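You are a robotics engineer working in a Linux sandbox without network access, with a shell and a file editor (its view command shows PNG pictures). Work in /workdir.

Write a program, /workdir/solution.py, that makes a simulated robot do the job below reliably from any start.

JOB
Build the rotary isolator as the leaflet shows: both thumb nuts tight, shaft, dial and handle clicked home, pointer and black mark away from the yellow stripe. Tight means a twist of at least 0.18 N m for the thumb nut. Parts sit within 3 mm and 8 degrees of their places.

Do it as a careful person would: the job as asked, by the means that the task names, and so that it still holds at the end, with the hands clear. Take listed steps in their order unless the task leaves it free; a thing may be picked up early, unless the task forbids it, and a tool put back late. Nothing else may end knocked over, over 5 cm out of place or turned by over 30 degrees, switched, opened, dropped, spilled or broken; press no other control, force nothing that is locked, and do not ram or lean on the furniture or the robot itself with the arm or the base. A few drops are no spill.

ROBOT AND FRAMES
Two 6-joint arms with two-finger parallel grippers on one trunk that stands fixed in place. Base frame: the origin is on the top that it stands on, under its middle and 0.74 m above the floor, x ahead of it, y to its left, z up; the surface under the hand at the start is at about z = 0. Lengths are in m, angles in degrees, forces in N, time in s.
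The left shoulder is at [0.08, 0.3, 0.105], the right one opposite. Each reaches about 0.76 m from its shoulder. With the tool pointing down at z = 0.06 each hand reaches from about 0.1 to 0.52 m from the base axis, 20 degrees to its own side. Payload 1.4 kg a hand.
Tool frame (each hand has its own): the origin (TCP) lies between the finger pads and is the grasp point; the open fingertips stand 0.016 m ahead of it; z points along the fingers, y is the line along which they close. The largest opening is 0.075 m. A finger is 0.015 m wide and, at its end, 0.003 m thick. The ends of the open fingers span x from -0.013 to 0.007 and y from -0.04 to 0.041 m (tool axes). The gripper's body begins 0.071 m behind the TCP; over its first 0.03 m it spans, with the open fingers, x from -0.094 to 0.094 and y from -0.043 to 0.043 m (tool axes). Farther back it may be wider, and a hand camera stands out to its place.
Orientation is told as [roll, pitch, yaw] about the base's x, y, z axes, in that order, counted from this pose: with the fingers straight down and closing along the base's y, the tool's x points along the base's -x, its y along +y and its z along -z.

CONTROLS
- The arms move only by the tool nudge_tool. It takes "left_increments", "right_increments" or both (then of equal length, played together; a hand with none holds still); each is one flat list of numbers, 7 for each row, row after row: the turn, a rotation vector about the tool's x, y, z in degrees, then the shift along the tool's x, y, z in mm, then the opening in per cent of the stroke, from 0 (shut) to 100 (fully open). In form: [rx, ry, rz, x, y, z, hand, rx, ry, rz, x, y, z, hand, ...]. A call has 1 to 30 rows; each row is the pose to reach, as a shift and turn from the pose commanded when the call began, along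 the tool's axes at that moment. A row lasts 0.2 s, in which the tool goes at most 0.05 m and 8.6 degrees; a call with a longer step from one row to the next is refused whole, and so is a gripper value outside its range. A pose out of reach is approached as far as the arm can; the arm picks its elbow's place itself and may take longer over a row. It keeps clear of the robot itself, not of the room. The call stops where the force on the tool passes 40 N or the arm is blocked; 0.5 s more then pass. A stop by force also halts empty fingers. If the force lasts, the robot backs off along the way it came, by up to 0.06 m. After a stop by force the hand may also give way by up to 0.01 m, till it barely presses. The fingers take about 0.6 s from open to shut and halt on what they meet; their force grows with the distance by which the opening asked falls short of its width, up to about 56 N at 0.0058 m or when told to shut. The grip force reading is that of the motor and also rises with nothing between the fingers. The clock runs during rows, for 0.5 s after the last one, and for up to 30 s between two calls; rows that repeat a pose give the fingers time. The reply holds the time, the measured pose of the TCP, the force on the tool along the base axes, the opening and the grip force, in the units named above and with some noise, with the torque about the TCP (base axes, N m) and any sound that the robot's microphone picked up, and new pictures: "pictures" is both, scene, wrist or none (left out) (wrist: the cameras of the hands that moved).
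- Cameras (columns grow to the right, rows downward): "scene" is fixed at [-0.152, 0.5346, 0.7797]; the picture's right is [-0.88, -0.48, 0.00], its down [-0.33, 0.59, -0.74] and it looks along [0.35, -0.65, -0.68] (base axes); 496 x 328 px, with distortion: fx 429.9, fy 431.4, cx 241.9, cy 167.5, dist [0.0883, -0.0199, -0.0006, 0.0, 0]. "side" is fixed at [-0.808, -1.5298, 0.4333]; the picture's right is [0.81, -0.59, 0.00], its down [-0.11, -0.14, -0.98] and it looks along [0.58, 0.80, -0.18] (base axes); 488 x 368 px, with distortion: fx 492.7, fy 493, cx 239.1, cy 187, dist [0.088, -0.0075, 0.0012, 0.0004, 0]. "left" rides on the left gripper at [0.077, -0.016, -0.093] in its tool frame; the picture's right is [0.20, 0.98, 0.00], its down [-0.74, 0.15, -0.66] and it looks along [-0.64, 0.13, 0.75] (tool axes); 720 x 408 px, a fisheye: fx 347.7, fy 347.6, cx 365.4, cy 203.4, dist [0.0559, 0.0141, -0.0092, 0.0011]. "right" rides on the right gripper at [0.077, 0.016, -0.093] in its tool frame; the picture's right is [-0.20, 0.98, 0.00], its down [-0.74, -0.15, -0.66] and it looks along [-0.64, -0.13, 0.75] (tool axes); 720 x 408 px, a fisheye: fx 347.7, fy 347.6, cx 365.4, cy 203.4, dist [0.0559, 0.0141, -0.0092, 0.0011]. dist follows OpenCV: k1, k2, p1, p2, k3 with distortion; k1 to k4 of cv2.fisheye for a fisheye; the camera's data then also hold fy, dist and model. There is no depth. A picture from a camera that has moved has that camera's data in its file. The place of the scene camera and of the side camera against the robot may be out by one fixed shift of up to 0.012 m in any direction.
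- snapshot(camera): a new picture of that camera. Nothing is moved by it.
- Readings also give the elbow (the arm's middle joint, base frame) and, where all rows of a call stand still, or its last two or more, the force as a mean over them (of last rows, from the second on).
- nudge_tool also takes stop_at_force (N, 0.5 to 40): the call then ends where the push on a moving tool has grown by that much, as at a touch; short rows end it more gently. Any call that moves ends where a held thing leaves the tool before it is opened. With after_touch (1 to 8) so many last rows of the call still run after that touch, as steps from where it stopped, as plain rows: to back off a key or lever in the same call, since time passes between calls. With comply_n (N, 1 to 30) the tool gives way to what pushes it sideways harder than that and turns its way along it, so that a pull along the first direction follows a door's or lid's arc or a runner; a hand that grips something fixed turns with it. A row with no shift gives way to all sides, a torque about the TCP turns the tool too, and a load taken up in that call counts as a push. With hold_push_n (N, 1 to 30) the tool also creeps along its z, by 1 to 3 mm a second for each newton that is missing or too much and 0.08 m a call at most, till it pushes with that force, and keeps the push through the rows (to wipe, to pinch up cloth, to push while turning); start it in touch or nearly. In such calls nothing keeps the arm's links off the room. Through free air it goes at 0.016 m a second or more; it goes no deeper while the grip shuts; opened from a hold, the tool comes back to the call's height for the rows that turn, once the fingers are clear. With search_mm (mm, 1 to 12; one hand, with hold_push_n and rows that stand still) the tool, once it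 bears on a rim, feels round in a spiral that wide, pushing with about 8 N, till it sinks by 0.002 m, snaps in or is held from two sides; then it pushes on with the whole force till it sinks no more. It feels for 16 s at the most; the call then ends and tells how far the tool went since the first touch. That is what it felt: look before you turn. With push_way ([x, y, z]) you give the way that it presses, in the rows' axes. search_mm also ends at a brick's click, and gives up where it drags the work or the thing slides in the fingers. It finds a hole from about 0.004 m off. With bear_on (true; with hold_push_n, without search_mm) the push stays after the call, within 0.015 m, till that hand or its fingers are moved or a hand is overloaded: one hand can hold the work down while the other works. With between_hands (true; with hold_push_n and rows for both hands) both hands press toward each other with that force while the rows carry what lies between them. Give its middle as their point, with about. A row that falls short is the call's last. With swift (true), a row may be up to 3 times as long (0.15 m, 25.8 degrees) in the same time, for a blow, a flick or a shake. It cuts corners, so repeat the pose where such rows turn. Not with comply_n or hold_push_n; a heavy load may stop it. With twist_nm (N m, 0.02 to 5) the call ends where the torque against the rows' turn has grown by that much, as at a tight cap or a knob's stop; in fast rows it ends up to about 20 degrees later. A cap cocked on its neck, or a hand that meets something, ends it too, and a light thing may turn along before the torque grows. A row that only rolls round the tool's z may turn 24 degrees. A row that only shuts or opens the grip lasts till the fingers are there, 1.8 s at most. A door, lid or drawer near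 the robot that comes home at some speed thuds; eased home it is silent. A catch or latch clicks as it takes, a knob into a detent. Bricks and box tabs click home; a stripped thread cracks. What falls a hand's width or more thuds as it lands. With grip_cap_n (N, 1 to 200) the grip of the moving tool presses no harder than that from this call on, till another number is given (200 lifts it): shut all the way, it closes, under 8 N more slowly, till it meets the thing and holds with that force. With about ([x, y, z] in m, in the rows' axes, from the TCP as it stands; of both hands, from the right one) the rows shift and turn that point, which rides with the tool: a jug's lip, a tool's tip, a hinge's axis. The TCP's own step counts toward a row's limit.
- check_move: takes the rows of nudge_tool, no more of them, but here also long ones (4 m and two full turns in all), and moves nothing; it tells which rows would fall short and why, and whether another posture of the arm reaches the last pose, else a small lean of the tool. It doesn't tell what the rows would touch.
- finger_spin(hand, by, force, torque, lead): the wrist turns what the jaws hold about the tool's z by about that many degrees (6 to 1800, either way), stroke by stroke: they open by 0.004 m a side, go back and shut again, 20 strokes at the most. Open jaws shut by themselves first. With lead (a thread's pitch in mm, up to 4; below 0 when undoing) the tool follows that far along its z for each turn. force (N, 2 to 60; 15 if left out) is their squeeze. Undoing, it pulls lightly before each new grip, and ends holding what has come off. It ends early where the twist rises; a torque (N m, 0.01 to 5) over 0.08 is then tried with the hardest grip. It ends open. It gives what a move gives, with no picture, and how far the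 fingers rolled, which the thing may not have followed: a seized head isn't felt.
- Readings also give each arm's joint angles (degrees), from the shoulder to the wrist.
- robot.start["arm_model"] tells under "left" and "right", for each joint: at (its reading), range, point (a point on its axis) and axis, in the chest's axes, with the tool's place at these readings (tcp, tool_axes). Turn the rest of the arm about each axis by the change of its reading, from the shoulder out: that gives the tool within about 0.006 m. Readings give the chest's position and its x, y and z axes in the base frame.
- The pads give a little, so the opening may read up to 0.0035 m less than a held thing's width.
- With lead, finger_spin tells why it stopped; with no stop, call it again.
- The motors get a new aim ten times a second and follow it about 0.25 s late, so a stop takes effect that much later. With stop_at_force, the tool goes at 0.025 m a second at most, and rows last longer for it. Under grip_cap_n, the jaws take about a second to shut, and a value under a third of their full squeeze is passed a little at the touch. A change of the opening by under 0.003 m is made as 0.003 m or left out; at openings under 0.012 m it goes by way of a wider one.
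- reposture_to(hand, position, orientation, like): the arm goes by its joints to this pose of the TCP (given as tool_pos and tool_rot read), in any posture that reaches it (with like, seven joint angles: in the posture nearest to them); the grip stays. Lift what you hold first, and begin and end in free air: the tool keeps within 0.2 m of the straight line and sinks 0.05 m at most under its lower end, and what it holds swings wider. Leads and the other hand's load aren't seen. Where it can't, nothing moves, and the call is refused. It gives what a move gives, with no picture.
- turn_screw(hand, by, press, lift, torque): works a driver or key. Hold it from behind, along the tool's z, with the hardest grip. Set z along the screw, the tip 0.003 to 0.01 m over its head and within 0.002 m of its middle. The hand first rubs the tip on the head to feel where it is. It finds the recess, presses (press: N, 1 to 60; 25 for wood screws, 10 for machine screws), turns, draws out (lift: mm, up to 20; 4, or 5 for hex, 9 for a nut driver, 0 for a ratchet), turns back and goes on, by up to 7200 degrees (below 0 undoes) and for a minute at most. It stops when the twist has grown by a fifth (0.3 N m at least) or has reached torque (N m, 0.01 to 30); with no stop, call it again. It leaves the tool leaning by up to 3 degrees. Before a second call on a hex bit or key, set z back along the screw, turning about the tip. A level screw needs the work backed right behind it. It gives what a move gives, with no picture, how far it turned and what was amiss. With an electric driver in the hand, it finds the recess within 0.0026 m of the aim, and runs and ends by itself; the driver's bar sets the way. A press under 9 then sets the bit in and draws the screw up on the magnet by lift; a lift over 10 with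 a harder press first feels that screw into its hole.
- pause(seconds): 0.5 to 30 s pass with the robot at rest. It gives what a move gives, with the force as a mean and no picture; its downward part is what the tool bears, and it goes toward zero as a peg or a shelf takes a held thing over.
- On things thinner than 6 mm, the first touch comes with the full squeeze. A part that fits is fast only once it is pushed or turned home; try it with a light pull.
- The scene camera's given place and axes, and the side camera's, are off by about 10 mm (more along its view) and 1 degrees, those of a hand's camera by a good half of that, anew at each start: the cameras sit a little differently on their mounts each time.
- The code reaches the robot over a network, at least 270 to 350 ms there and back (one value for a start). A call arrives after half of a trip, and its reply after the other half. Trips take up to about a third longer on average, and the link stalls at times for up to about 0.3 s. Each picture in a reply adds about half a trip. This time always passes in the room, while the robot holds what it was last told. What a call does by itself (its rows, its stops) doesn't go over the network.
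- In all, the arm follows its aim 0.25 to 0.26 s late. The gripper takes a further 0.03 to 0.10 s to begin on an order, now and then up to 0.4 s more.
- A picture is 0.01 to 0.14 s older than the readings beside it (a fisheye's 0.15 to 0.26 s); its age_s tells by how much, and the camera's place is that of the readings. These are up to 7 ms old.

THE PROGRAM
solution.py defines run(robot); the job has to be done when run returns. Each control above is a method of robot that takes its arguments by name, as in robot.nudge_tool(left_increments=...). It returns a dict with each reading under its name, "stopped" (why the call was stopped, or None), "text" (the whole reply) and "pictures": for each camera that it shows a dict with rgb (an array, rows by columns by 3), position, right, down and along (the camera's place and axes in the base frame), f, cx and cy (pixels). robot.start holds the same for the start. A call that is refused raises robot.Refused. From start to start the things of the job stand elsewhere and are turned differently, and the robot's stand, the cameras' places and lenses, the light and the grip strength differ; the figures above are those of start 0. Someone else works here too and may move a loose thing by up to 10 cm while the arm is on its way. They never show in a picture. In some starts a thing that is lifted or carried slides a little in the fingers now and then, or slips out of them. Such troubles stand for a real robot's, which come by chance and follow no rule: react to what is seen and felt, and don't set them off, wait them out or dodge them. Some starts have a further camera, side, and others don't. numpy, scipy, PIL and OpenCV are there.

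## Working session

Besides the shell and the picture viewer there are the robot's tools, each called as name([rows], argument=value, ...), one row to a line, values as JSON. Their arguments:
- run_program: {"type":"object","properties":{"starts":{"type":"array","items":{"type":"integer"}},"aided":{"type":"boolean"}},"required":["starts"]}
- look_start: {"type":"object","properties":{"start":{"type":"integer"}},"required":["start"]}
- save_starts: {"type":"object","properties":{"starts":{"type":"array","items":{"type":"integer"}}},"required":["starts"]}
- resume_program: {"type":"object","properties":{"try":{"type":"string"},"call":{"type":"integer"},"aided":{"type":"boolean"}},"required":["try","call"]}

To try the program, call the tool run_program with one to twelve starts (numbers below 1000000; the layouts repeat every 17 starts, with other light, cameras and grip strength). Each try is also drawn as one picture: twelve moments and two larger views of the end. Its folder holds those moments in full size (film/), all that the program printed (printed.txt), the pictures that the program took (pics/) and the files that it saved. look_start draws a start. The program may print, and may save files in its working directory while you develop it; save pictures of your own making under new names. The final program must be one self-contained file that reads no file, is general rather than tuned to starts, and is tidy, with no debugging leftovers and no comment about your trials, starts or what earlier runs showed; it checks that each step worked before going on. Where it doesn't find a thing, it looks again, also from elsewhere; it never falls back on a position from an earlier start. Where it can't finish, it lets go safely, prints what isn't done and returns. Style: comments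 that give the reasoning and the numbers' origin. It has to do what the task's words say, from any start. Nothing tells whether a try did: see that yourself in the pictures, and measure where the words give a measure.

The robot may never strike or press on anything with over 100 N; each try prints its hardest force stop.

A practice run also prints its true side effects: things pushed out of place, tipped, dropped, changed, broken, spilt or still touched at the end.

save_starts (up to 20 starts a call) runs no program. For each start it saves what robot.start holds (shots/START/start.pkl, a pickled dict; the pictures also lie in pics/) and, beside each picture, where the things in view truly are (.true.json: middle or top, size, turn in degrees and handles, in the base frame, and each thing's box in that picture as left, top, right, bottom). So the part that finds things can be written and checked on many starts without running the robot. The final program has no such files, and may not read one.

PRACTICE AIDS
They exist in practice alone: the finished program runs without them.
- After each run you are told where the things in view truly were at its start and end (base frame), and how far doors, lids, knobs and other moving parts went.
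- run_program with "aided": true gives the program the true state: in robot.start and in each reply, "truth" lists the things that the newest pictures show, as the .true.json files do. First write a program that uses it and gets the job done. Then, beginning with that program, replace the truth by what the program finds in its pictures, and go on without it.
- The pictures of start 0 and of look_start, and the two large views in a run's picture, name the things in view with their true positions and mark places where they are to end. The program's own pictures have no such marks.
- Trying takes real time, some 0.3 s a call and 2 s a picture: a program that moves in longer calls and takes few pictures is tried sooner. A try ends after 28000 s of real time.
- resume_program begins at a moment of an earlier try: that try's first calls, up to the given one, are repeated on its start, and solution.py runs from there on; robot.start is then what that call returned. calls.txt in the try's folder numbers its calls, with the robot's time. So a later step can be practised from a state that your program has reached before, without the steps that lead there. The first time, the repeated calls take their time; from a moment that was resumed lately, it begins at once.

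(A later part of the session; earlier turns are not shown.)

run_program(starts=[72,73,74,75,76,77,78,79,80,81,83,86])

```text
start 72: the program ran to its end; ended at 778 s after 332 calls; force stops 0; side effects: is deck2 is still touched; picture: runs/043_start72/film.png
truly, at the start (base frame, m): contact deck middle [0.149, -0.038, 0.008], turned -141.0 degrees; contact bridge middle [0.121, -0.393, 0.005], turned -1.0 degrees; switch cam middle [0.43, -0.431, 0.006], turned -167.0 degrees; contact deck middle [0.344, 0.195, 0.008], turned -132.0 degrees; contact bridge middle [0.242, -0.48, 0.005], turned 31.0 degrees; switch cam middle [0.28, -0.589, 0.006], turned 100.0 degrees; contact deck middle [0.131, 0.085, 0.008], turned -8.0 degrees; contact bridge middle [0.424, -0.125, 0.005], turned 38.0 degrees; switch cam middle [0.145, -0.171, 0.006], turned 62.0 degrees; end plate middle [0.313, 0.072, 0.007], turned 85.0 degrees; square shaft middle [0.33, -0.025, 0.047], turned -71.0 degrees; thumb nut middle [0.413, -0.288, 0.007], turned 68.0 degrees; thumb nut middle [0.229, -0.365, 0.007], turned 178.0 degrees; dial plate middle [0.157, -0.291, 0.012], turned -117.0 degrees; switch handle middle [0.354, -0.474, 0.015], turned -157.0 degrees; leaflet middle [0.578, -0.18, 0.133], turned -90.0 degrees
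truly, at the end (base frame, m): contact deck middle [0.296, -0.15, 0.024], turned -90.0 degrees; contact bridge middle [0.121, -0.393, 0.005], turned -1.0 degrees; switch cam middle [0.43, -0.431, 0.006], turned -167.0 degrees; contact deck middle [0.419, -0.294, 0.092], turned -179.0 degrees; contact bridge middle [0.242, -0.48, 0.005], turned 31.0 degrees; switch cam middle [0.28, -0.589, 0.006], turned 100.0 degrees; contact deck middle [0.131, 0.085, 0.008], turned -8.0 degrees; contact bridge middle [0.275, -0.15, 0.025], turned 90.0 degrees; switch cam middle [0.295, -0.15, 0.026], turned -90.0 degrees; end plate middle [0.313, 0.072, 0.007], turned 85.0 degrees; square shaft middle [0.295, -0.15, 0.057], turned -90.0 degrees; thumb nut middle [0.413, -0.288, 0.007], turned 68.0 degrees; thumb nut middle [0.229, -0.365, 0.007], turned 178.0 degrees; dial plate middle [0.157, -0.291, 0.012], turned -117.0 degrees; switch handle middle [0.354, -0.474, 0.015], turned -157.0 degrees; leaflet middle [0.578, -0.18, 0.133], turned -90.0 degrees
brown deck: the right arm was stopped: stopped in row 6 (right hand): the held thing left the tool; the commanded pose is now the measured one
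brown deck: the right arm was stopped: stopped in row 7 (right hand): the held thing left the tool; the commanded pose is now the measured one
cam: the cam can't be made out in the fingers
black deck: the fingers don't get down round the black deck
black deck: the black deck does not go on
black deck: the black deck does not go on
black deck: the black deck does not go on
black deck: no hand can get at the black deck
black deck: no hand can get at the black deck
black deck: no hand can get at the black deck
black deck: no hand can get at the black deck
black deck: no hand can get at the black deck
black deck: no hand can get at the black deck
black deck: no hand can get at the black deck
black deck: no hand can get at the black deck
STOP 12 tries at the black deck failed
The right hand is not put away: no hand can get at the black deck
done 4 cpu 114 wall 1390 MB 262

start 73: the program ran to its end; ended at 2742 s after 1314 calls; force stops 0; side effects: none; picture: runs/043_start73/film.png
truly, at the start (base frame, m): contact deck middle [0.15, -0.089, 0.008], turned 151.0 degrees; contact bridge middle [0.143, -0.006, 0.005], turned 143.0 degrees; switch cam middle [0.351, -0.289, 0.006], turned 178.0 degrees; contact deck middle [0.374, 0.076, 0.008], turned -75.0 degrees; contact bridge middle [0.235, -0.436, 0.005], turned 67.0 degrees; switch cam middle [0.27, -0.337, 0.006], turned -112.0 degrees; contact deck middle [0.401, 0.294, 0.008], turned 133.0 degrees; contact bridge middle [0.17, -0.299, 0.005], turned 45.0 degrees; switch cam middle [0.436, -0.185, 0.006], turned -119.0 degrees; end plate middle [0.27, 0.194, 0.007], turned 173.0 degrees; square shaft middle [0.332, -0.01, 0.047], turned -62.0 degrees; thumb nut middle [0.408, -0.399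, 0.007], turned -84.0 degrees; thumb nut middle [0.39, -0.493, 0.007], turned 71.0 degrees; dial plate middle [0.276, -0.274, 0.012], turned -104.0 degrees; switch handle middle [0.205, -0.531, 0.015], turned 13.0 degrees; isolator base middle [0.295, -0.15, 0.042], turned -90.0 degrees
truly, at the end (base frame, m): contact deck middle [0.292, -0.142, 0.024], turned -100.0 degrees; contact bridge middle [0.272, -0.14, 0.057], turned 81.0 degrees; switch cam middle [0.292, -0.142, 0.041], turned -101.0 degrees; contact deck middle [0.292, -0.143, 0.04], turned -99.0 degrees; contact bridge middle [0.272, -0.14, 0.041], turned 81.0 degrees; switch cam middle [0.292, -0.142, 0.057], turned -100.0 degrees; contact deck middle [0.292, -0.143, 0.056], turned -99.0 degrees; contact bridge middle [0.272, -0.138, 0.025], turned -100.0 degrees; switch cam middle [0.292, -0.143, 0.025], turned -100.0 degrees; end plate middle [0.292, -0.143, 0.07], turned -100.0 degrees; square shaft middle [0.292, -0.142, 0.057], turned -100.0 degrees; thumb nut middle [0.298, -0.105, 0.076], turned 50.0 degrees; thumb nut middle [0.286, -0.18, 0.076], turned 51.0 degrees; dial plate middle [0.292, -0.142, 0.083], turned -100.0 degrees; switch handle middle [0.293, -0.142, 0.109], turned -100.0 degrees; isolator base middle [0.292, -0.142, 0.042], turned -100.0 degrees
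bridge: the bridge does not go into its slot
bridge: the bridge does not go into its slot
bridge: the bridge does not go into its slot
bridge: the bridge does not go into its slot
bridge: the bridge does not go into its slot
bridge: the bridge does not go into its slot
bridge: the bridge can't be made out in the fingers
bridge: the bridge can't be made out in the fingers
bridge: the bridge can't be made out in the fingers
end plate: the right arm was stopped: stopped in row 7 (right hand): the held thing left the tool; the commanded pose is now the measured one
end plate: the end plate can't be made out in the fingers
end plate: the end plate can't be made out in the fingers
end plate: the end plate can't be made out in the fingers
done 15 cpu 304 wall 4629 MB 274

start 74: the program ran to its end; ended at 1872 s after 875 calls; force stops 0; side effects: none; picture: runs/043_start74/film.png
truly, at the start (base frame, m): contact deck middle [0.17, -0.049, 0.008], turned 17.0 degrees; contact bridge middle [0.359, -0.495, 0.005], turned -152.0 degrees; switch cam middle [0.327, -0.345, 0.006], turned 53.0 degrees; contact deck middle [0.325, 0.041, 0.008], turned 4.0 degrees; contact bridge middle [0.249, -0.406, 0.005], turned -77.0 degrees; switch cam middle [0.377, -0.307, 0.006], turned -57.0 degrees; contact deck middle [0.288, 0.223, 0.008], turned 46.0 degrees; contact bridge middle [0.394, -0.261, 0.005], turned 150.0 degrees; switch cam middle [0.193, -0.348, 0.006], turned -136.0 degrees; end plate middle [0.157, 0.103, 0.007], turned -162.0 degrees; square shaft middle [0.306, -0.038, 0.047], turned -123.0 degrees; thumb nut middle [0.165, -0.42, 0.007], turned 23.0 degrees; thumb nut middle [0.384, -0.194, 0.007], turned -82.0 degrees; switch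 handle middle [0.14, -0.494, 0.015], turned -40.0 degrees; leaflet middle [0.567, -0.254, 0.133], turned -86.0 degrees; isolator base middle [0.295, -0.2, 0.042], turned -90.0 degrees
truly, at the end (base frame, m): contact deck middle [0.297, -0.199, 0.024], turned -93.0 degrees; contact bridge middle [0.277, -0.199, 0.057], turned -92.0 degrees; switch cam middle [0.298, -0.199, 0.041], turned 88.0 degrees; contact deck middle [0.297, -0.199, 0.04], turned -93.0 degrees; contact bridge middle [0.277, -0.198, 0.041], turned -93.0 degrees; switch cam middle [0.297, -0.199, 0.025], turned -92.0 degrees; contact deck middle [0.298, -0.2, 0.056], turned -92.0 degrees; contact bridge middle [0.277, -0.198, 0.025], turned 87.0 degrees; switch cam middle [0.298, -0.199, 0.057], turned -92.0 degrees; end plate middle [0.298, -0.2, 0.07], turned -91.0 degrees; square shaft middle [0.298, -0.199, 0.057], turned -92.0 degrees; thumb nut middle [0.296, -0.237, 0.076], turned -118.0 degrees; thumb nut middle [0.299, -0.161, 0.076], turned 27.0 degrees; dial plate middle [0.298, -0.199, 0.083], turned -92.0 degrees; switch handle middle [0.298, -0.199, 0.109], turned -92.0 degrees; leaflet middle [0.567, -0.254, 0.133], turned -86.0 degrees
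bridge: the bridge does not go into its slot
bridge: the bridge does not go into its slot
dial: the right arm falls short of its aim
dial: the dial can't be taken from this side
dial: the dial can't be taken from this side
done 15 cpu 210 wall 3259 MB 278

start 75: the program ran to its end; ended at 2972 s after 1438 calls; force stops 0; side effects: none; picture: runs/043_start75/film.png
truly, at the start (base frame, m): contact deck middle [0.527, 0.104, 0.008], turned 105.0 degrees; contact bridge middle [0.211, -0.32, 0.005], turned -127.0 degrees; switch cam middle [0.188, 0.0, 0.006], turned 91.0 degrees; contact deck middle [0.388, 0.139, 0.008], turned -75.0 degrees; contact bridge middle [0.286, -0.261, 0.005], turned 107.0 degrees; switch cam middle [0.34, -0.566, 0.006], turned -112.0 degrees; contact deck middle [0.232, 0.194, 0.008], turned -117.0 degrees; contact bridge middle [0.148, -0.492, 0.005], turned 71.0 degrees; switch cam middle [0.2, -0.178, 0.006], turned -55.0 degrees; end plate middle [0.387, 0.017, 0.007], turned -49.0 degrees; square shaft middle [0.243, -0.041, 0.047], turned -63.0 degrees; thumb nut middle [0.342, -0.494, 0.007], turned -170.0 degrees; thumb nut middle [0.357, -0.403, 0.007], turned 139.0 degrees; dial plate middle [0.165, -0.082, 0.012], turned -125.0 degrees; switch handle middle [0.226, -0.42, 0.015], turned -74.0 degrees; leaflet middle [0.585, -0.227, 0.133], turned -99.0 degrees
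truly, at the end (base frame, m): contact deck middle [0.3, -0.147, 0.024], turned -94.0 degrees; contact bridge middle [0.28, -0.145, 0.025], turned 85.0 degrees; switch cam middle [0.3, -0.147, 0.041], turned -94.0 degrees; contact deck middle [0.3, -0.147, 0.04], turned -95.0 degrees; contact bridge middle [0.279, -0.145, 0.041], turned 85.0 degrees; switch cam middle [0.3, -0.147, 0.057], turned -94.0 degrees; contact deck middle [0.3, -0.148, 0.056], turned -94.0 degrees; contact bridge middle [0.28, -0.147, 0.057], turned 86.0 degrees; switch cam middle [0.3, -0.147, 0.025], turned 86.0 degrees; end plate middle [0.3, -0.148, 0.07], turned -94.0 degrees; thumb nut middle [0.297, -0.185, 0.076], turned 90.0 degrees; thumb nut middle [0.303, -0.11, 0.076], turned -66.0 degrees; dial plate middle [0.3, -0.148, 0.083], turned -94.0 degrees; switch handle middle [0.3, -0.148, 0.109], turned -94.0 degrees; leaflet middle [0.585, -0.227, 0.133], turned -99.0 degrees; isolator base middle [0.3, -0.148, 0.042], turned -94.0 degrees
brown deck: the brown deck can't be taken from this side
brown deck: the brown deck can't be made out in the fingers
brown deck: the brown deck can't be made out in the fingers
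brown deck: the brown deck can't be made out in the fingers
bridge: the right arm finds no free way
bridge: the right arm finds no free way
bridge: the right arm finds no free way
bridge: the bridge does not go into its slot
bridge: the bridge does not go into its slot
bridge: the bridge does not go into its slot
bridge: the bridge does not go into its slot
bridge: the bridge does not go into its slot
bridge: the bridge can't be made out in the fingers
bridge: the bridge does not go into its slot
cam: the cam is no longer where it was seen
bridge: the right arm was stopped: stopped in row 7 (right hand): the held thing left the tool; the commanded pose is now the measured one
grey deck: the base can't be made out
end plate: the fingers don't get down round the end plate
done 15 cpu 377 wall 4825 MB 268

start 76: the program ran to its end; ended at 2719 s after 1395 calls; force stops 0; side effects: none; picture: runs/043_start76/film.png
truly, at the start (base frame, m): contact deck middle [0.175, 0.112, 0.008], turned -40.0 degrees; contact bridge middle [0.136, -0.456, 0.005], turned 64.0 degrees; switch cam middle [0.232, -0.48, 0.006], turned -7.0 degrees; contact deck middle [0.344, 0.061, 0.008], turned -32.0 degrees; contact bridge middle [0.413, -0.357, 0.005], turned 131.0 degrees; switch cam middle [0.202, -0.202, 0.006], turned -48.0 degrees; contact deck middle [0.309, 0.207, 0.008], turned 92.0 degrees; contact bridge middle [0.233, -0.28, 0.005], turned 18.0 degrees; switch cam middle [0.142, -0.214, 0.006], turned 173.0 degrees; end plate middle [0.12, -0.035, 0.007], turned -138.0 degrees; square shaft middle [0.249, 0.002, 0.047], turned -93.0 degrees; thumb nut middle [0.223, -0.531, 0.007], turned 78.0 degrees; thumb nut middle [0.411, -0.121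, 0.007], turned 45.0 degrees; dial plate middle [0.263, -0.343, 0.012], turned 84.0 degrees; switch handle middle [0.395, -0.432, 0.015], turned 86.0 degrees; isolator base middle [0.295, -0.15, 0.042], turned -90.0 degrees
truly, at the end (base frame, m): contact deck middle [0.292, -0.129, 0.024], turned -112.0 degrees; switch cam middle [0.292, -0.129, 0.057], turned 68.0 degrees; contact deck middle [0.291, -0.13, 0.04], turned -113.0 degrees; contact bridge middle [0.272, -0.122, 0.041], turned 67.0 degrees; switch cam middle [0.291, -0.13, 0.025], turned -112.0 degrees; contact deck middle [0.291, -0.13, 0.056], turned -113.0 degrees; contact bridge middle [0.273, -0.122, 0.025], turned -113.0 degrees; switch cam middle [0.292, -0.129, 0.041], turned -112.0 degrees; end plate middle [0.291, -0.129, 0.07], turned -113.0 degrees; square shaft middle [0.291, -0.129, 0.057], turned -112.0 degrees; thumb nut middle [0.277, -0.164, 0.076], turned 6.0 degrees; thumb nut middle [0.306, -0.094, 0.076], turned -12.0 degrees; dial plate middle [0.291, -0.129, 0.083], turned -112.0 degrees; switch handle middle [0.292, -0.129, 0.109], turned -112.0 degrees; leaflet middle [0.59, -0.164, 0.133], turned -78.0 degrees; isolator base middle [0.291, -0.129, 0.042], turned -112.0 degrees
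bridge: the bridge does not go into its slot
bridge: the bridge does not go into its slot
bridge: the bridge does not go into its slot
bridge: the bridge does not go into its slot
bridge: the bridge does not go into its slot
bridge: the bridge does not go into its slot
bridge: the bridge does not go into its slot
bridge: the bridge does not go into its slot
done 15 cpu 262 wall 4502 MB 279

start 77: the program ran to its end; ended at 1895 s after 976 calls; force stops 0; side effects: none; picture: runs/043_start77/film.png
truly, at the start (base frame, m): contact deck middle [0.378, -0.006, 0.008], turned 10.0 degrees; contact bridge middle [0.399, -0.145, 0.005], turned 129.0 degrees; switch cam middle [0.411, -0.376, 0.006], turned 174.0 degrees; contact deck middle [0.17, -0.11, 0.008], turned -134.0 degrees; contact bridge middle [0.399, -0.309, 0.005], turned 66.0 degrees; switch cam middle [0.263, -0.406, 0.006], turned -73.0 degrees; contact deck middle [0.143, 0.059, 0.008], turned 89.0 degrees; contact bridge middle [0.242, -0.355, 0.005], turned -106.0 degrees; switch cam middle [0.349, -0.441, 0.006], turned -99.0 degrees; end plate middle [0.302, 0.209, 0.007], turned 140.0 degrees; square shaft middle [0.277, -0.025, 0.047], turned -114.0 degrees; thumb nut middle [0.335, -0.332, 0.007], turned -24.0 degrees; thumb nut middle [0.306, -0.554, 0.007], turned -122.0 degrees; dial plate middle [0.186, -0.422, 0.012], turned 101.0 degrees; switch handle middle [0.151, -0.281, 0.015], turned -119.0 degrees; isolator base middle [0.295, -0.15, 0.042], turned -90.0 degrees
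truly, at the end (base frame, m): contact deck middle [0.298, -0.149, 0.024], turned -91.0 degrees; contact bridge middle [0.344, -0.383, 0.005], turned 2.0 degrees; switch cam middle [0.298, -0.149, 0.026], turned -89.0 degrees; contact deck middle [0.17, -0.11, 0.008], turned -134.0 degrees; contact bridge middle [0.229, -0.508, 0.005], turned -46.0 degrees; switch cam middle [0.263, -0.406, 0.006], turned -73.0 degrees; contact deck middle [0.143, 0.059, 0.008], turned 89.0 degrees; contact bridge middle [0.321, -0.274, 0.005], turned -174.0 degrees; switch cam middle [0.349, -0.441, 0.006], turned -99.0 degrees; end plate middle [0.302, 0.209, 0.007], turned 140.0 degrees; square shaft middle [0.298, -0.149, 0.057], turned 90.0 degrees; thumb nut middle [0.335, -0.332, 0.007], turned -24.0 degrees; thumb nut middle [0.306, -0.554, 0.007], turned -122.0 degrees; dial plate middle [0.186, -0.422, 0.012], turned 101.0 degrees; switch handle middle [0.151, -0.281, 0.015], turned -119.0 degrees; leaflet middle [0.588, -0.182, 0.133], turned -97.0 degrees
bridge: the bridge does not go into its slot
bridge: the bridge does not go into its slot
bridge: the bridge does not go into its slot
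bridge: the bridge does not go into its slot
bridge: the bridge does not go into its slot
bridge: the bridge can't be made out in the fingers
bridge: the bridge does not go into its slot
bridge: the base can't be made out
bridge: the base can't be made out
bridge: the bridge does not go into its slot
bridge: the bridge can't be made out in the fingers
bridge: the bridge can't be made out in the fingers
STOP 12 tries at the bridge failed
done 3 cpu 178 wall 3080 MB 262

start 78: the program ran to its end; ended at 737 s after 300 calls; force stops 0; side effects: none; picture: runs/043_start78/film.png
truly, at the start (base frame, m): contact deck middle [0.042, 0.156, 0.008], turned 161.0 degrees; contact bridge middle [0.211, -0.403, 0.005], turned 53.0 degrees; switch cam middle [0.184, 0.013, 0.006], turned 94.0 degrees; contact deck middle [0.103, -0.097, 0.008], turned -4.0 degrees; contact bridge middle [0.025, -0.501, 0.005], turned -116.0 degrees; switch cam middle [0.397, -0.194, 0.006], turned 88.0 degrees; contact deck middle [0.317, 0.008, 0.008], turned -52.0 degrees; contact bridge middle [0.327, -0.442, 0.005], turned 144.0 degrees; switch cam middle [0.209, -0.342, 0.006], turned 98.0 degrees; end plate middle [0.373, 0.123, 0.007], turned -157.0 degrees; square shaft middle [0.326, -0.118, 0.047], turned -77.0 degrees; thumb nut middle [0.144, -0.229, 0.007], turned -54.0 degrees; thumb nut middle [0.319, -0.328, 0.007], turned 153.0 degrees; dial plate middle [0.236, -0.273, 0.012], turned 74.0 degrees; switch handle middle [0.13, -0.375, 0.015], turned 80.0 degrees; leaflet middle [0.532, -0.154, 0.133], turned -93.0 degrees
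truly, at the end (base frame, m): contact deck middle [0.246, -0.15, 0.024], turned -90.0 degrees; contact bridge middle [0.225, -0.15, 0.025], turned -90.0 degrees; switch cam middle [0.184, 0.013, 0.006], turned 94.0 degrees; contact deck middle [0.103, -0.097, 0.008], turned -4.0 degrees; contact bridge middle [0.025, -0.501, 0.005], turned -116.0 degrees; switch cam middle [0.245, -0.15, 0.026], turned 90.0 degrees; contact deck middle [0.317, 0.008, 0.008], turned -52.0 degrees; contact bridge middle [0.327, -0.442, 0.005], turned 144.0 degrees; switch cam middle [0.209, -0.342, 0.006], turned 98.0 degrees; end plate middle [0.373, 0.123, 0.007], turned -157.0 degrees; square shaft middle [0.245, -0.15, 0.057], turned -90.0 degrees; thumb nut middle [0.144, -0.229, 0.007], turned -54.0 degrees; thumb nut middle [0.319, -0.328, 0.007], turned 153.0 degrees; dial plate middle [0.236, -0.273, 0.012], turned 74.0 degrees; switch handle middle [0.13, -0.375, 0.015], turned 80.0 degrees; leaflet middle [0.532, -0.154, 0.133], turned -93.0 degrees
brown deck: the right arm was stopped: stopped in row 7 (right hand): the held thing left the tool; the commanded pose is now the measured one
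black deck: the black deck is no longer where it was seen
black deck: the black deck is no longer where it was seen
black deck: the black deck is no longer where it was seen
black deck: the black deck is no longer where it was seen
black deck: the black deck is no longer where it was seen
black deck: the black deck is no longer where it was seen
black deck: the black deck is no longer where it was seen
black deck: the black deck is no longer where it was seen
black deck: the black deck is no longer where it was seen
black deck: the black deck is no longer where it was seen
black deck: the black deck is no longer where it was seen
black deck: the black deck is no longer where it was seen
STOP 12 tries at the black deck failed
done 4 cpu 120 wall 1077 MB 250

start 79: the program ran to its end; ended at 1629 s after 729 calls; force stops 0; side effects: none; picture: runs/043_start79/film.png
truly, at the start (base frame, m): contact deck middle [0.159, -0.047, 0.008], turned 29.0 degrees; contact bridge middle [0.349, -0.307, 0.005], turned 81.0 degrees; switch cam middle [0.136, -0.505, 0.006], turned -77.0 degrees; contact deck middle [0.113, 0.09, 0.008], turned 167.0 degrees; contact bridge middle [0.073, -0.171, 0.005], turned -80.0 degrees; switch cam middle [0.395, -0.145, 0.006], turned -80.0 degrees; contact deck middle [0.261, 0.245, 0.008], turned 37.0 degrees; contact bridge middle [0.397, -0.227, 0.005], turned -76.0 degrees; switch cam middle [0.316, -0.02, 0.006], turned 118.0 degrees; end plate middle [0.391, 0.148, 0.007], turned -13.0 degrees; square shaft middle [0.362, -0.046, 0.047], turned -104.0 degrees; thumb nut middle [0.328, -0.509, 0.007], turned 3.0 degrees; thumb nut middle [0.385, -0.316, 0.007], turned 180.0 degrees; dial plate middle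 [0.182, -0.353, 0.012], turned -8.0 degrees; switch handle middle [0.256, -0.346, 0.015], turned -140.0 degrees; leaflet middle [0.561, -0.16, 0.133], turned -90.0 degrees
truly, at the end (base frame, m): contact deck middle [0.297, -0.15, 0.024], turned -91.0 degrees; contact bridge middle [0.276, -0.149, 0.041], turned 89.0 degrees; switch cam middle [0.297, -0.149, 0.057], turned 90.0 degrees; contact deck middle [0.297, -0.15, 0.04], turned -91.0 degrees; contact bridge middle [0.276, -0.149, 0.057], turned 89.0 degrees; switch cam middle [0.297, -0.15, 0.025], turned -91.0 degrees; contact deck middle [0.296, -0.15, 0.056], turned -91.0 degrees; contact bridge middle [0.277, -0.15, 0.025], turned -91.0 degrees; switch cam middle [0.297, -0.15, 0.041], turned 89.0 degrees; end plate middle [0.297, -0.15, 0.07], turned 89.0 degrees; square shaft middle [0.297, -0.15, 0.057], turned -91.0 degrees; thumb nut middle [0.296, -0.188, 0.076], turned 177.0 degrees; thumb nut middle [0.297, -0.112, 0.076], turned 176.0 degrees; dial plate middle [0.297, -0.15, 0.083], turned -91.0 degrees; switch handle middle [0.297, -0.15, 0.109], turned -91.0 degrees; leaflet middle [0.561, -0.16, 0.133], turned -90.0 degrees
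nut: the fingers don't get down round the nut
nut: the nut can't be made out in the fingers
nut: the nut can't be made out in the fingers
nut: the nut can't be made out in the fingers
done 15 cpu 231 wall 2941 MB 281

start 80: the program ran to its end; ended at 2012 s after 1105 calls; force stops 0; side effects: none; picture: runs/043_start80/film.png
truly, at the start (base frame, m): contact deck middle [0.07, -0.095, 0.008], turned 14.0 degrees; contact bridge middle [0.197, -0.093, 0.005], turned -117.0 degrees; switch cam middle [0.295, -0.298, 0.006], turned 155.0 degrees; contact deck middle [0.138, 0.1, 0.008], turned -61.0 degrees; contact bridge middle [0.37, -0.497, 0.005], turned -109.0 degrees; switch cam middle [0.301, -0.059, 0.006], turned 126.0 degrees; contact deck middle [0.002, 0.137, 0.008], turned -129.0 degrees; contact bridge middle [0.225, -0.366, 0.005], turned -58.0 degrees; switch cam middle [0.181, -0.323, 0.006], turned 164.0 degrees; end plate middle [0.412, -0.103, 0.007], turned 125.0 degrees; square shaft middle [0.176, -0.184, 0.047], turned -24.0 degrees; thumb nut middle [0.603, -0.295, 0.007], turned -59.0 degrees; thumb nut middle [0.379, -0.325, 0.007], turned -25.0 degrees; dial plate middle [0.444, -0.243, 0.012], turned -31.0 degrees; switch handle middle [0.586, -0.434, 0.015], turned 13.0 degrees; isolator base middle [0.315, -0.18, 0.042], turned -45.0 degrees
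truly, at the end (base frame, m): contact deck middle [0.318, -0.177, 0.024], turned -45.0 degrees; contact bridge middle [0.251, -0.243, 0.005], turned -175.0 degrees; switch cam middle [0.318, -0.177, 0.026], turned 136.0 degrees; contact deck middle [0.138, 0.1, 0.008], turned -61.0 degrees; contact bridge middle [0.37, -0.497, 0.005], turned -109.0 degrees; switch cam middle [0.301, -0.059, 0.006], turned 126.0 degrees; contact deck middle [0.002, 0.137, 0.008], turned -129.0 degrees; contact bridge middle [0.234, 0.027, 0.005], turned -120.0 degrees; switch cam middle [0.181, -0.323, 0.006], turned 164.0 degrees; end plate middle [0.412, -0.103, 0.007], turned 125.0 degrees; square shaft middle [0.318, -0.177, 0.057], turned -44.0 degrees; thumb nut middle [0.603, -0.295, 0.007], turned -59.0 degrees; thumb nut middle [0.379, -0.325, 0.007], turned -25.0 degrees; dial plate middle [0.444, -0.243, 0.012], turned -31.0 degrees; switch handle middle [0.586, -0.434, 0.015], turned 13.0 degrees; isolator base middle [0.318, -0.177, 0.042], turned -45.0 degrees
bridge: the bridge does not go into its slot
bridge: the bridge does not go into its slot
bridge: the bridge does not go into its slot
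bridge: the bridge does not go into its slot
bridge: the bridge does not go into its slot
bridge: the bridge does not go into its slot
bridge: the bridge does not go into its slot
bridge: the bridge does not go into its slot
bridge: the bridge does not go into its slot
bridge: the bridge does not go into its slot
bridge: the bridge does not go into its slot
bridge: the bridge does not go into its slot
STOP 12 tries at the bridge failed
done 3 cpu 189 wall 3480 MB 271

start 81: the program ran to its end; ended at 1752 s after 785 calls; force stops 1, the hardest at 49 N; side effects: none; picture: runs/043_start81/film.png
truly, at the start (base frame, m): contact deck middle [0.344, -0.036, 0.008], turned 107.0 degrees; contact bridge middle [0.258, -0.41, 0.005], turned -18.0 degrees; switch cam middle [0.27, -0.486, 0.006], turned 150.0 degrees; contact deck middle [0.422, 0.131, 0.008], turned 97.0 degrees; contact bridge middle [0.134, -0.344, 0.005], turned -58.0 degrees; switch cam middle [0.181, -0.273, 0.006], turned -82.0 degrees; contact deck middle [0.258, 0.111, 0.008], turned -34.0 degrees; contact bridge middle [0.264, -0.311, 0.005], turned -115.0 degrees; switch cam middle [0.249, -0.363, 0.006], turned -82.0 degrees; end plate middle [0.135, -0.179, 0.007], turned -75.0 degrees; square shaft middle [0.276, -0.088, 0.047], turned -83.0 degrees; thumb nut middle [0.319, -0.604, 0.007], turned 18.0 degrees; thumb nut middle [0.306, -0.34, 0.007], turned -89.0 degrees; dial plate middle [0.412, -0.147, 0.012], turned -94.0 degrees; switch handle middle [0.157, -0.538, 0.015], turned 40.0 degrees; isolator base middle [0.295, -0.2, 0.042], turned -90.0 degrees
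truly, at the end (base frame, m): contact deck middle [0.306, -0.205, 0.024], turned -97.0 degrees; contact bridge middle [0.286, -0.202, 0.041], turned 83.0 degrees; switch cam middle [0.306, -0.205, 0.057], turned -97.0 degrees; contact deck middle [0.306, -0.205, 0.04], turned -97.0 degrees; contact bridge middle [0.285, -0.203, 0.057], turned -97.0 degrees; switch cam middle [0.306, -0.205, 0.025], turned 82.0 degrees; contact deck middle [0.306, -0.206, 0.056], turned -97.0 degrees; contact bridge middle [0.286, -0.202, 0.025], turned -97.0 degrees; switch cam middle [0.306, -0.205, 0.041], turned -97.0 degrees; end plate middle [0.307, -0.206, 0.07], turned 83.0 degrees; square shaft middle [0.306, -0.205, 0.057], turned -97.0 degrees; thumb nut middle [0.302, -0.243, 0.076], turned -156.0 degrees; thumb nut middle [0.311, -0.167, 0.076], turned -14.0 degrees; dial plate middle [0.306, -0.205, 0.083], turned -97.0 degrees; switch handle middle [0.307, -0.205, 0.109], turned -97.0 degrees; isolator base middle [0.306, -0.205, 0.042], turned -97.0 degrees
nut: the right arm was stopped: stopped in row 15 (right hand): the held thing left the tool; the commanded pose is now the measured one
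nut: the nut is not in its seat
nut: the right arm was stopped: stopped in row 13 (right hand): the force on the tool passed its limit at 49 N (the readings are from after the stop); the comma
nut: the base can't be made out
nut: the nut is tight before it is down
done 15 cpu 223 wall 3157 MB 263

start 83: the program ran to its end; ended at 1767 s after 835 calls; force stops 0; side effects: none; picture: runs/043_start83/film.png
truly, at the start (base frame, m): contact deck middle [0.46, 0.237, 0.008], turned -14.0 degrees; contact bridge middle [0.199, -0.142, 0.005], turned 37.0 degrees; switch cam middle [0.421, -0.126, 0.006], turned 31.0 degrees; contact deck middle [0.377, 0.386, 0.008], turned 159.0 degrees; contact bridge middle [0.301, -0.388, 0.005], turned 131.0 degrees; switch cam middle [0.251, 0.085, 0.006], turned 123.0 degrees; contact deck middle [0.152, -0.056, 0.008], turned -85.0 degrees; contact bridge middle [0.127, -0.358, 0.005], turned 66.0 degrees; switch cam middle [0.111, -0.175, 0.006], turned -113.0 degrees; end plate middle [0.145, 0.161, 0.007], turned 90.0 degrees; square shaft middle [0.374, -0.016, 0.047], turned -86.0 degrees; thumb nut middle [0.246, -0.228, 0.007], turned 165.0 degrees; thumb nut middle [0.265, -0.171, 0.007], turned -143.0 degrees; dial plate middle [0.358, -0.255, 0.012], turned 10.0 degrees; switch handle middle [0.211, -0.379, 0.015], turned 40.0 degrees; leaflet middle [0.562, -0.101, 0.133], turned -91.0 degrees
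truly, at the end (base frame, m): contact deck middle [0.278, -0.035, 0.024], turned -108.0 degrees; contact bridge middle [0.259, -0.028, 0.025], turned -108.0 degrees; switch cam middle [0.278, -0.035, 0.041], turned 71.0 degrees; contact deck middle [0.277, -0.034, 0.04], turned -108.0 degrees; contact bridge middle [0.258, -0.028, 0.041], turned 72.0 degrees; switch cam middle [0.278, -0.035, 0.025], turned 71.0 degrees; contact deck middle [0.278, -0.035, 0.056], turned -109.0 degrees; contact bridge middle [0.259, -0.028, 0.057], turned 71.0 degrees; switch cam middle [0.278, -0.035, 0.057], turned -109.0 degrees; end plate middle [0.277, -0.035, 0.07], turned 71.0 degrees; square shaft middle [0.278, -0.035, 0.057], turned -109.0 degrees; thumb nut middle [0.266, -0.071, 0.076], turned 160.0 degrees; thumb nut middle [0.29, 0.001, 0.076], turned -23.0 degrees; dial plate middle [0.278, -0.035, 0.083], turned -108.0 degrees; switch handle middle [0.278, -0.035, 0.109], turned -109.0 degrees; leaflet middle [0.562, -0.101, 0.133], turned -91.0 degrees
cam: the cam can't be taken from this side
cam: the cam can't be taken from this side
cam: the cam can't be taken from this side
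done 15 cpu 207 wall 2991 MB 260

start 86: the program ran to its end; ended at 1772 s after 608 calls; force stops 0; side effects: none; picture: runs/043_start86/film.png
truly, at the start (base frame, m): contact deck middle [0.194, 0.112, 0.008], turned -102.0 degrees; contact bridge middle [0.158, -0.168, 0.005], turned -44.0 degrees; switch cam middle [0.169, -0.092, 0.006], turned -11.0 degrees; contact deck middle [-0.006, -0.199, 0.008], turned 61.0 degrees; contact bridge middle [0.349, -0.411, 0.005], turned -92.0 degrees; switch cam middle [0.358, -0.302, 0.006], turned -78.0 degrees; contact deck middle [0.075, 0.069, 0.008], turned -65.0 degrees; contact bridge middle [0.246, -0.303, 0.005], turned -87.0 degrees; switch cam middle [0.479, -0.467, 0.006], turned -140.0 degrees; end plate middle [0.23, -0.034, 0.007], turned -15.0 degrees; square shaft middle [0.185, -0.245, 0.047], turned -10.0 degrees; thumb nut middle [0.534, -0.313, 0.007], turned 93.0 degrees; thumb nut middle [0.584, -0.367, 0.007], turned -135.0 degrees; dial plate middle [0.439, -0.259, 0.012], turned -12.0 degrees; switch handle middle [0.445, -0.593, 0.015], turned -141.0 degrees; isolator base middle [0.315, -0.18, 0.042], turned -45.0 degrees
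truly, at the end (base frame, m): contact deck middle [0.194, 0.112, 0.008], turned -102.0 degrees; contact bridge middle [0.158, -0.168, 0.005], turned -44.0 degrees; switch cam middle [0.169, -0.092, 0.006], turned -11.0 degrees; contact deck middle [-0.006, -0.199, 0.008], turned 61.0 degrees; contact bridge middle [0.349, -0.411, 0.005], turned -92.0 degrees; switch cam middle [0.358, -0.302, 0.006], turned -78.0 degrees; contact deck middle [0.075, 0.069, 0.008], turned -65.0 degrees; contact bridge middle [0.246, -0.303, 0.005], turned -87.0 degrees; switch cam middle [0.465, -0.481, 0.006], turned -160.0 degrees; end plate middle [0.23, -0.034, 0.007], turned -15.0 degrees; square shaft middle [0.214, -0.215, 0.009], turned -138.0 degrees; thumb nut middle [0.581, -0.553, 0.007], turned 57.0 degrees; thumb nut middle [0.625, -0.526, 0.007], turned -109.0 degrees; dial plate middle [0.433, -0.283, 0.012], turned -72.0 degrees; switch handle middle [0.445, -0.593, 0.015], turned -141.0 degrees; isolator base middle [0.315, -0.18, 0.042], turned -45.0 degrees
shaft: the right arm was stopped: stopped in row 12 (right hand): the held thing left the tool; the commanded pose is now the measured one
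shaft: the shaft is nowhere to be seen
shaft: the shaft is nowhere to be seen
shaft: the shaft is nowhere to be seen
shaft: the shaft is nowhere to be seen
shaft: the shaft is nowhere to be seen
shaft: the shaft is nowhere to be seen
shaft: the shaft is nowhere to be seen
shaft: the shaft is nowhere to be seen
shaft: the shaft is nowhere to be seen
shaft: the shaft is nowhere to be seen
shaft: the shaft is nowhere to be seen
STOP 12 tries at the shaft failed
done 0 cpu 340 wall 2348 MB 331
```

```bash
cd /workdir/dev; cat > t54.py <<'EOF'
import glob, re, sys
import numpy as np
for d in sorted(sum((glob.glob(f'/workdir/runs/{p}*') for p in sys.argv[1:]), [])):
    run = d.split('/')[-1]; out=[]; key=''; n=0
    for l in open(d + '/dev.txt'):
        if l.startswith('fetch  bridge (('): key = ','.join(l.split('((')[1].split(', ')[1:3])
        if l.startswith('sink'): f=float(re.findall(r'\[(.*?)\]', l)[1].split()[2])
        if l.startswith('slot'):
            v=np.array(re.findall(r'\[(.*?)\]', l)[0].split(),float); z=(v[2]-19+8)%16-8
            out.append(f'({v[0]:.1f} {v[1]+20.5:.1f} {z:.1f} f{f:.0f})')
        if out and l.startswith(('fitted','TROUBLE')):
            n+=1
            if n<=int(__import__("os").environ.get("N",4)): print(run[9:], key, ' '.join(out[:5]), len(out), l.split()[0][0])
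            out=[]
EOF
python t54.py 043
```

```text
72 90,30 (-0.6 -1.4 0.7 f20) (0.3 3.0 2.7 f11) (1.2 1.6 3.5 f12) (-0.1 3.1 2.6 f6) (0.7 3.3 2.5 f12) 8 f
73 90,30 (-0.6 -1.0 1.1 f15) (-0.8 2.9 2.8 f24) (-1.1 2.9 2.8 f25) (-0.7 2.6 2.8 f10) (0.9 2.5 2.9 f6) 8 T
73 90,30 (-0.6 -1.7 1.3 f11) (-0.4 2.4 2.9 f7) (-0.8 2.5 2.8 f11) (-0.6 2.5 2.9 f18) (0.9 2.3 2.9 f7) 8 T
73 90,30 (-1.3 -1.7 1.4 f15) (0.2 2.2 2.9 f5) (-0.2 2.3 2.8 f11) (-0.4 2.3 2.8 f6) (0.9 2.4 2.7 f12) 8 T
73 90,30 (-0.8 -1.0 -0.3 f9) (-0.1 0.1 -0.2 f7) (1.6 2.6 2.7 f10) (2.1 1.9 2.5 f13) (2.9 1.9 2.3 f11) 8 T
74 90,30 (-1.0 -0.9 0.0 f14) (0.1 -0.4 1.5 f9) (2.5 2.9 2.7 f12) (-0.3 -0.2 -0.3 f11) (2.3 1.2 2.2 f11) 8 T
74 90,30 (-0.9 -0.9 -0.1 f10) (-0.3 -0.0 -0.3 f7) (0.5 2.9 2.5 f13) (1.0 2.6 2.6 f13) (2.1 2.8 2.6 f11) 8 T
74 90,30 (-0.6 -2.3 2.2 f18) (-0.4 2.7 2.6 f5) (-0.0 3.0 2.5 f12) (-0.1 -0.9 0.1 f6) 4 f
74 90,0 (-1.0 -5.1 2.1 f20) (0.8 -0.2 -0.4 f5) 2 f
75 90,30 (-1.0 -0.4 -0.1 f13) (-1.0 3.4 2.7 f11) (0.8 3.6 2.3 f11) (0.8 3.6 2.3 f12) (1.2 3.7 2.1 f12) 8 T
75 90,30 (-0.8 -1.1 0.6 f7) (-0.1 3.0 2.2 f6) (1.0 3.3 2.0 f9) (-1.4 3.5 1.8 f21) (1.2 3.4 1.8 f21) 8 T
75 90,30 (1.2 -1.4 1.6 f14) (0.1 3.0 2.9 f5) (-0.4 3.4 2.3 f21) (-1.7 3.0 2.6 f16) (1.0 3.1 2.6 f6) 8 T
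75 90,30 (0.2 -0.9 -0.5 f6) (1.5 3.4 2.3 f9) (1.3 3.4 2.3 f7) (0.1 3.5 2.2 f11) (1.4 3.4 2.3 f12) 8 T
76 90,30 (-0.6 -2.0 0.7 f6) (-0.7 2.8 2.8 f11) (3.0 2.8 2.7 f6) (-0.6 3.0 2.5 f25) (1.7 3.0 2.5 f12) 8 T
76 90,30 (-0.6 -1.4 0.7 f10) (1.6 2.8 2.5 f6) (1.7 3.0 2.3 f11) (-0.6 3.1 2.3 f12) (1.9 3.1 2.2 f21) 8 T
76 90,30 (-0.8 -1.4 0.9 f13) (0.6 2.9 2.4 f5) (0.8 2.9 2.4 f6) (-0.9 3.1 2.3 f11) (1.3 2.9 2.4 f6) 8 T
76 90,30 (-0.8 -0.6 -0.4 f12) (0.0 0.4 -0.4 f9) (1.7 2.5 2.6 f12) (2.5 2.6 2.6 f11) (2.4 2.2 2.8 f5) 8 T
77 90,30 (-0.7 -1.4 0.3 f11) (1.3 2.7 2.4 f12) (0.8 2.4 2.6 f6) (-0.7 2.2 2.7 f10) (2.6 2.2 2.5 f10) 8 T
77 90,30 (-1.5 -1.9 1.7 f16) (0.6 2.0 2.5 f20) (-0.6 1.9 2.6 f22) (-1.0 2.0 2.5 f21) (0.2 1.9 2.4 f22) 8 T
77 90,30 (-2.5 -0.7 2.5 f17) (0.5 1.6 2.6 f20) (-1.1 1.5 2.9 f20) (-1.6 1.3 2.8 f6) (0.2 1.5 2.9 f20) 8 T
77 90,30 (-1.0 -1.6 0.2 f8) (1.9 0.7 2.2 f9) (2.0 2.4 2.3 f6) (1.2 2.5 2.3 f11) (0.9 2.5 2.3 f11) 8 T
78 90,-30 (-0.2 0.0 -2.2 f5) (-0.6 0.1 -5.6 f10) 2 f
79 90,30 (-0.3 -3.3 2.8 f19) (0.0 0.3 -0.2 f16) 2 f
79 90,10 (-1.2 -5.1 3.6 f5) (0.7 -0.8 1.1 f14) 2 f
79 270,0 (-1.4 -4.6 2.7 f5) (0.2 0.1 -0.6 f14) 2 f
80 90,30 (0.8 -2.4 0.2 f10) (-0.2 2.1 3.0 f9) (-0.3 2.4 2.9 f10) (0.3 -0.1 -0.1 f6) (0.2 0.3 -0.4 f21) 8 T
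80 90,30 (0.8 -0.1 -0.5 f11) (1.8 3.4 2.4 f14) (0.4 3.6 2.3 f14) (-0.1 1.0 1.0 f6) (0.7 0.6 -0.6 f7) 8 T
80 90,30 (0.7 -0.2 -0.5 f5) (0.4 0.8 0.4 f7) (0.7 3.4 2.1 f11) (0.1 1.1 1.1 f13) (1.6 3.4 2.1 f12) 8 T
80 90,30 (0.4 -1.2 -0.0 f12) (0.5 -0.1 -0.4 f10) (0.5 -0.1 -0.5 f10) (-0.1 2.4 2.6 f12) (0.6 0.1 -0.4 f13) 8 T
81 90,30 (0.1 -4.0 3.0 f6) (-0.1 -0.6 1.2 f7) 2 f
81 270,0 (-0.6 -5.1 2.7 f19) (0.1 -0.5 1.2 f16) 2 f
81 90,0 (0.1 -4.6 2.7 f17) (-0.3 -0.9 0.3 f12) 2 f
83 270,30 (0.7 -2.4 2.2 f17) (-0.8 2.5 3.0 f18) (-1.3 2.6 2.8 f15) (-0.6 0.2 -0.3 f10) 4 f
83 90,0 (-1.6 -3.8 1.7 f14) (0.3 0.2 -0.2 f12) 2 f
83 90,0 (0.9 -7.0 2.5 f10) (0.2 -0.0 -0.2 f11) 2 f
```

```bash
cd /workdir/dev; cat lg2.sh; echo; bash lg2.sh 043_start72 "^CHECKPOINT 4" "black deck" 400 | grep -vE "^settle|^PIC" | cut -c1-160 | head -120
```

```text
#!/bin/bash
# lg2.sh RUN "from-regex" kinds-regex [lines]: the log from a line on, with the fits of these kinds only
grep -n -m1 -A3000 "$2" /workdir/runs/$1/dev.txt | sed -E 's/^[0-9]+[-:]//' | awk -v k="^  (new )?($3) " '/^check/ {next} /^  / && $0 !~ k {next} {print}' | uniq | cut -c1-${5:-140} | head -${4:-50}

CHECKPOINT 4 244
STEP  black deck 0
fetch  black deck ((37, 0, 45, 0, 0, 0), np.float64(6.5))
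  black deck     r m=0.80 e=0.69 b=0.98 k=0.78 n=250 r=209 5.46 1.0
  black deck     r m=0.84 e=0.79 b=0.96 k=0.77 n=204 r=193 0.67 1.0
TROUBLE  the fingers don't get down round the black deck
STEP  black deck 1
fetch  black deck ((37, 0, 45, 0, 0, 0), np.float64(10.1))
  black deck     r m=0.83 e=0.76 b=0.98 k=0.78 n=245 r=209 7.69 1.0
  black deck     r m=0.83 e=0.77 b=0.97 k=0.78 n=214 r=194 7.59 1.0
shut  55.4 60.2
slides  [0.8  0.75 0.53]
  black deck     r m=0.72 e=0.75 b=0.76 k=0.61 n=169 r=180 2.42 0.88
held  [-17.77  -0.11  45.79 165.97   0.72 -69.01]
slides  [0.67 0.84 0.83]
  black deck     r m=0.82 e=0.79 b=0.92 k=0.73 n=167 r=180 1.76 0.88
held  [ -15.58   -0.39   47.84 -163.61   -0.82   74.86]
at  [ 0.23 -0.13 85.28  0.07 -0.09  0.01]
slides  [0.79 0.85 0.61]
  black deck     r m=0.83 e=0.79 b=0.94 k=0.75 n=173 r=173 5.6 0.91
held  [ -11.44   -0.91   42.91 -163.76    0.55   74.72]
sink  [0.18 1.03 3.18] [-0.2 -1.2  7.4] None
held  [ -11.44   -0.91   42.91 -163.76    0.55   74.72]
at  [-1.26  0.12 72.17 -0.04  0.71  0.09]
feel  [-0.9 -3.1  6.3] the right tool went since the first touch: [-0.0002, 0.0, -0.0014]
  black deck     r m=0.77 e=0.66 b=0.96 k=0.77 n=173 r=173 18.05 0.91
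held  [-11.48  -0.78  42.52 163.59   0.25 -74.89]
at  [-2.12  0.82 73.23  2.    2.84 -0.19]
TROUBLE  the black deck does not go on
STEP  black deck 2
  black deck     r m=0.75 e=0.67 b=0.91 k=0.73 n=172 r=173 9.75 0.91
held  [-11.48  -0.82  42.38 163.48   0.46 -75.2 ]
at  [ 0.17  0.27 83.69  0.34  0.04  0.02]
  black deck     r m=0.69 e=0.55 b=0.91 k=0.73 n=175 r=171 29.53 0.92
held  [-11.07  -0.86  42.02 163.44   0.82 -74.99]
sink  [-1.52  1.38  3.71] [-0.2 -2.7  7.3] None
held  [-11.07  -0.86  42.02 163.44   0.82 -74.99]
at  [-1.67 -1.58 72.74 -0.6   0.79 -0.16]
feel  [ 2.7 -0.1  5.2] the right tool went since the first touch: [0.0005, -0.0004, -0.0018]
  black deck     r m=0.76 e=0.64 b=0.97 k=0.77 n=173 r=172 5.01 0.91
held  [-11.05  -0.87  41.9  163.43   0.91 -75.05]
at  [-2.43 -0.51 73.71 -0.16  3.65 -0.57]
TROUBLE  the black deck does not go on
STEP  black deck 3
  black deck     r m=0.79 e=0.74 b=0.92 k=0.73 n=173 r=173 9.03 0.91
held  [-11.07  -0.84  41.84 163.4    0.87 -75.15]
at  [-0.38  1.06 84.79  0.66 -0.11  0.21]
slides  [0.74 0.72 0.74]
  black deck     r m=0.69 e=0.51 b=0.95 k=0.76 n=175 r=172 7.29 0.92
held  [-10.97  -0.84  41.74 163.42   0.88 -75.11]
sink  [-0.17  2.67  3.4 ] [ 1.  -2.3  7.1] None
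held  [-10.97  -0.84  41.74 163.42   0.88 -75.11]
at  [-3.1  -0.21 72.83  0.06  1.36  0.17]
feel  [ 1.  -4.   6.7] the right tool went since the first touch: [0.0025, -0.0007, -0.0013]
  black deck     r m=0.78 e=0.67 b=0.96 k=0.77 n=173 r=172 3.91 0.91
held  [-10.96  -0.84  41.66 163.42   0.9  -75.15]
at  [-4.1   3.4  73.42  1.87  3.9  -0.17]
TROUBLE  the black deck does not go on
STEP  black deck 4
TROUBLE  no hand can get at the black deck
STEP  black deck 5
TROUBLE  no hand can get at the black deck
STEP  black deck 6
TROUBLE  no hand can get at the black deck
STEP  black deck 7
TROUBLE  no hand can get at the black deck
STEP  black deck 8
TROUBLE  no hand can get at the black deck
STEP  black deck 9
TROUBLE  no hand can get at the black deck
STEP  black deck 10
TROUBLE  no hand can get at the black deck
STEP  black deck 11
TROUBLE  no hand can get at the black deck
```

```bash
cd /workdir/dev; cat > t55.py <<'EOF'
import glob, re, sys, collections
out=collections.defaultdict(collections.Counter)
for d in sorted(sum((glob.glob(f'/workdir/runs/{p}*') for p in sys.argv[1:]), [])):
    try: lines=open(d + '/dev.txt').read().split('\n')
    except Exception: continue
    cur=None
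    for l in lines:
        if l.startswith('fetch ') and '((' in l:
            kind=l[7:].split(' ((')[0].split()[-1]; key=eval(l.split('((')[1].split(')')[0]); cur=(kind,key[2])
        elif l.startswith('move'): cur=None
        elif cur and l.startswith('fitted'): out[cur]['ok']+=1; cur=None
        elif cur and l.startswith('TROUBLE'):
            t=l[9:]; t=next((w for w in ('left the tool',"can't be taken",'no longer','made out in',"base can't",'not go on','slot','click','sticks',"get down",'free way','did not close','slipped') if w in t), t[:25]); out[cur][t]+=1; cur=None
for k,v in sorted(out.items()): print(k,dict(v))
EOF
python t55.py 035 036 037 039 043
```

```text
('bridge', -30) {'ok': 2}
('bridge', 0) {'ok': 38, 'no longer': 1, 'left the tool': 1}
('bridge', 10) {'slot': 2, 'ok': 26, 'no longer': 1, 'left the tool': 1}
('bridge', 20) {'ok': 4, 'made out in': 1}
('bridge', 25) {'ok': 1}
('bridge', 30) {'ok': 39, 'free way': 3, 'get down': 1, 'slot': 18, 'left the tool': 1}
('bridge', 35) {'free way': 3, 'ok': 3}
('bridge', 40) {'free way': 3}
('cam', -30) {'ok': 1}
('cam', -20) {'ok': 2}
('cam', -10) {'ok': 3}
('cam', 0) {'ok': 80, 'left the tool': 2, "can't be taken": 4, 'no longer': 2, 'made out in': 1}
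('cam', 10) {'ok': 27, "can't be taken": 4}
('cam', 20) {'ok': 4, "can't be taken": 4}
('cam', 30) {'ok': 3}
('deck', -30) {'ok': 3}
('deck', -20) {'no longer': 1, 'ok': 1}
('deck', -10) {'left the tool': 1, 'ok': 1}
('deck', 0) {'ok': 74, "can't be taken": 9, 'not go on': 3, 'free way': 5, 'no longer': 1, 'left the tool': 4, 'made out in': 2, 'get down': 1}
('deck', 10) {'ok': 20, 'left the tool': 1, 'get down': 1, 'sticks': 1, 'made out in': 1}
('deck', 20) {'ok': 3, 'no longer': 13, 'left the tool': 1}
('deck', 30) {'no longer': 5, 'get down': 2, 'ok': 12}
('deck', 45) {'ok': 4, 'get down': 2, 'free way': 3, 'not go on': 1, "base can't": 1}
('dial', -30) {'click': 2, 'ok': 1}
('dial', 0) {'ok': 24, "can't be taken": 2, 'click': 1}
('dial', 10) {'the right arm falls short': 2, "can't be taken": 2, 'ok': 2}
('dial', 20) {'click': 1, 'ok': 1}
('handle', -30) {'ok': 1}
('handle', -10) {'ok': 3, 'click': 1}
('handle', 0) {'ok': 21, 'click': 1, 'left the tool': 1}
('handle', 10) {'ok': 3}
('handle', 30) {'ok': 1}
('nut', -15) {'ok': 1}
('nut', 0) {'ok': 59, 'not go on': 2, 'get down': 2, 'made out in': 1}
('nut', 15) {'ok': 3}
('nut', 30) {'ok': 3}
('plate', -10) {'ok': 3}
('plate', 0) {'ok': 23, 'get down': 2, 'left the tool': 1, 'made out in': 1}
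('plate', 20) {'ok': 2}
('plate', 30) {'ok': 5}
('shaft', 0) {'ok': 32, 'free way': 1, 'left the tool': 1}
('shaft', 10) {'ok': 12, 'not go on': 1}
```

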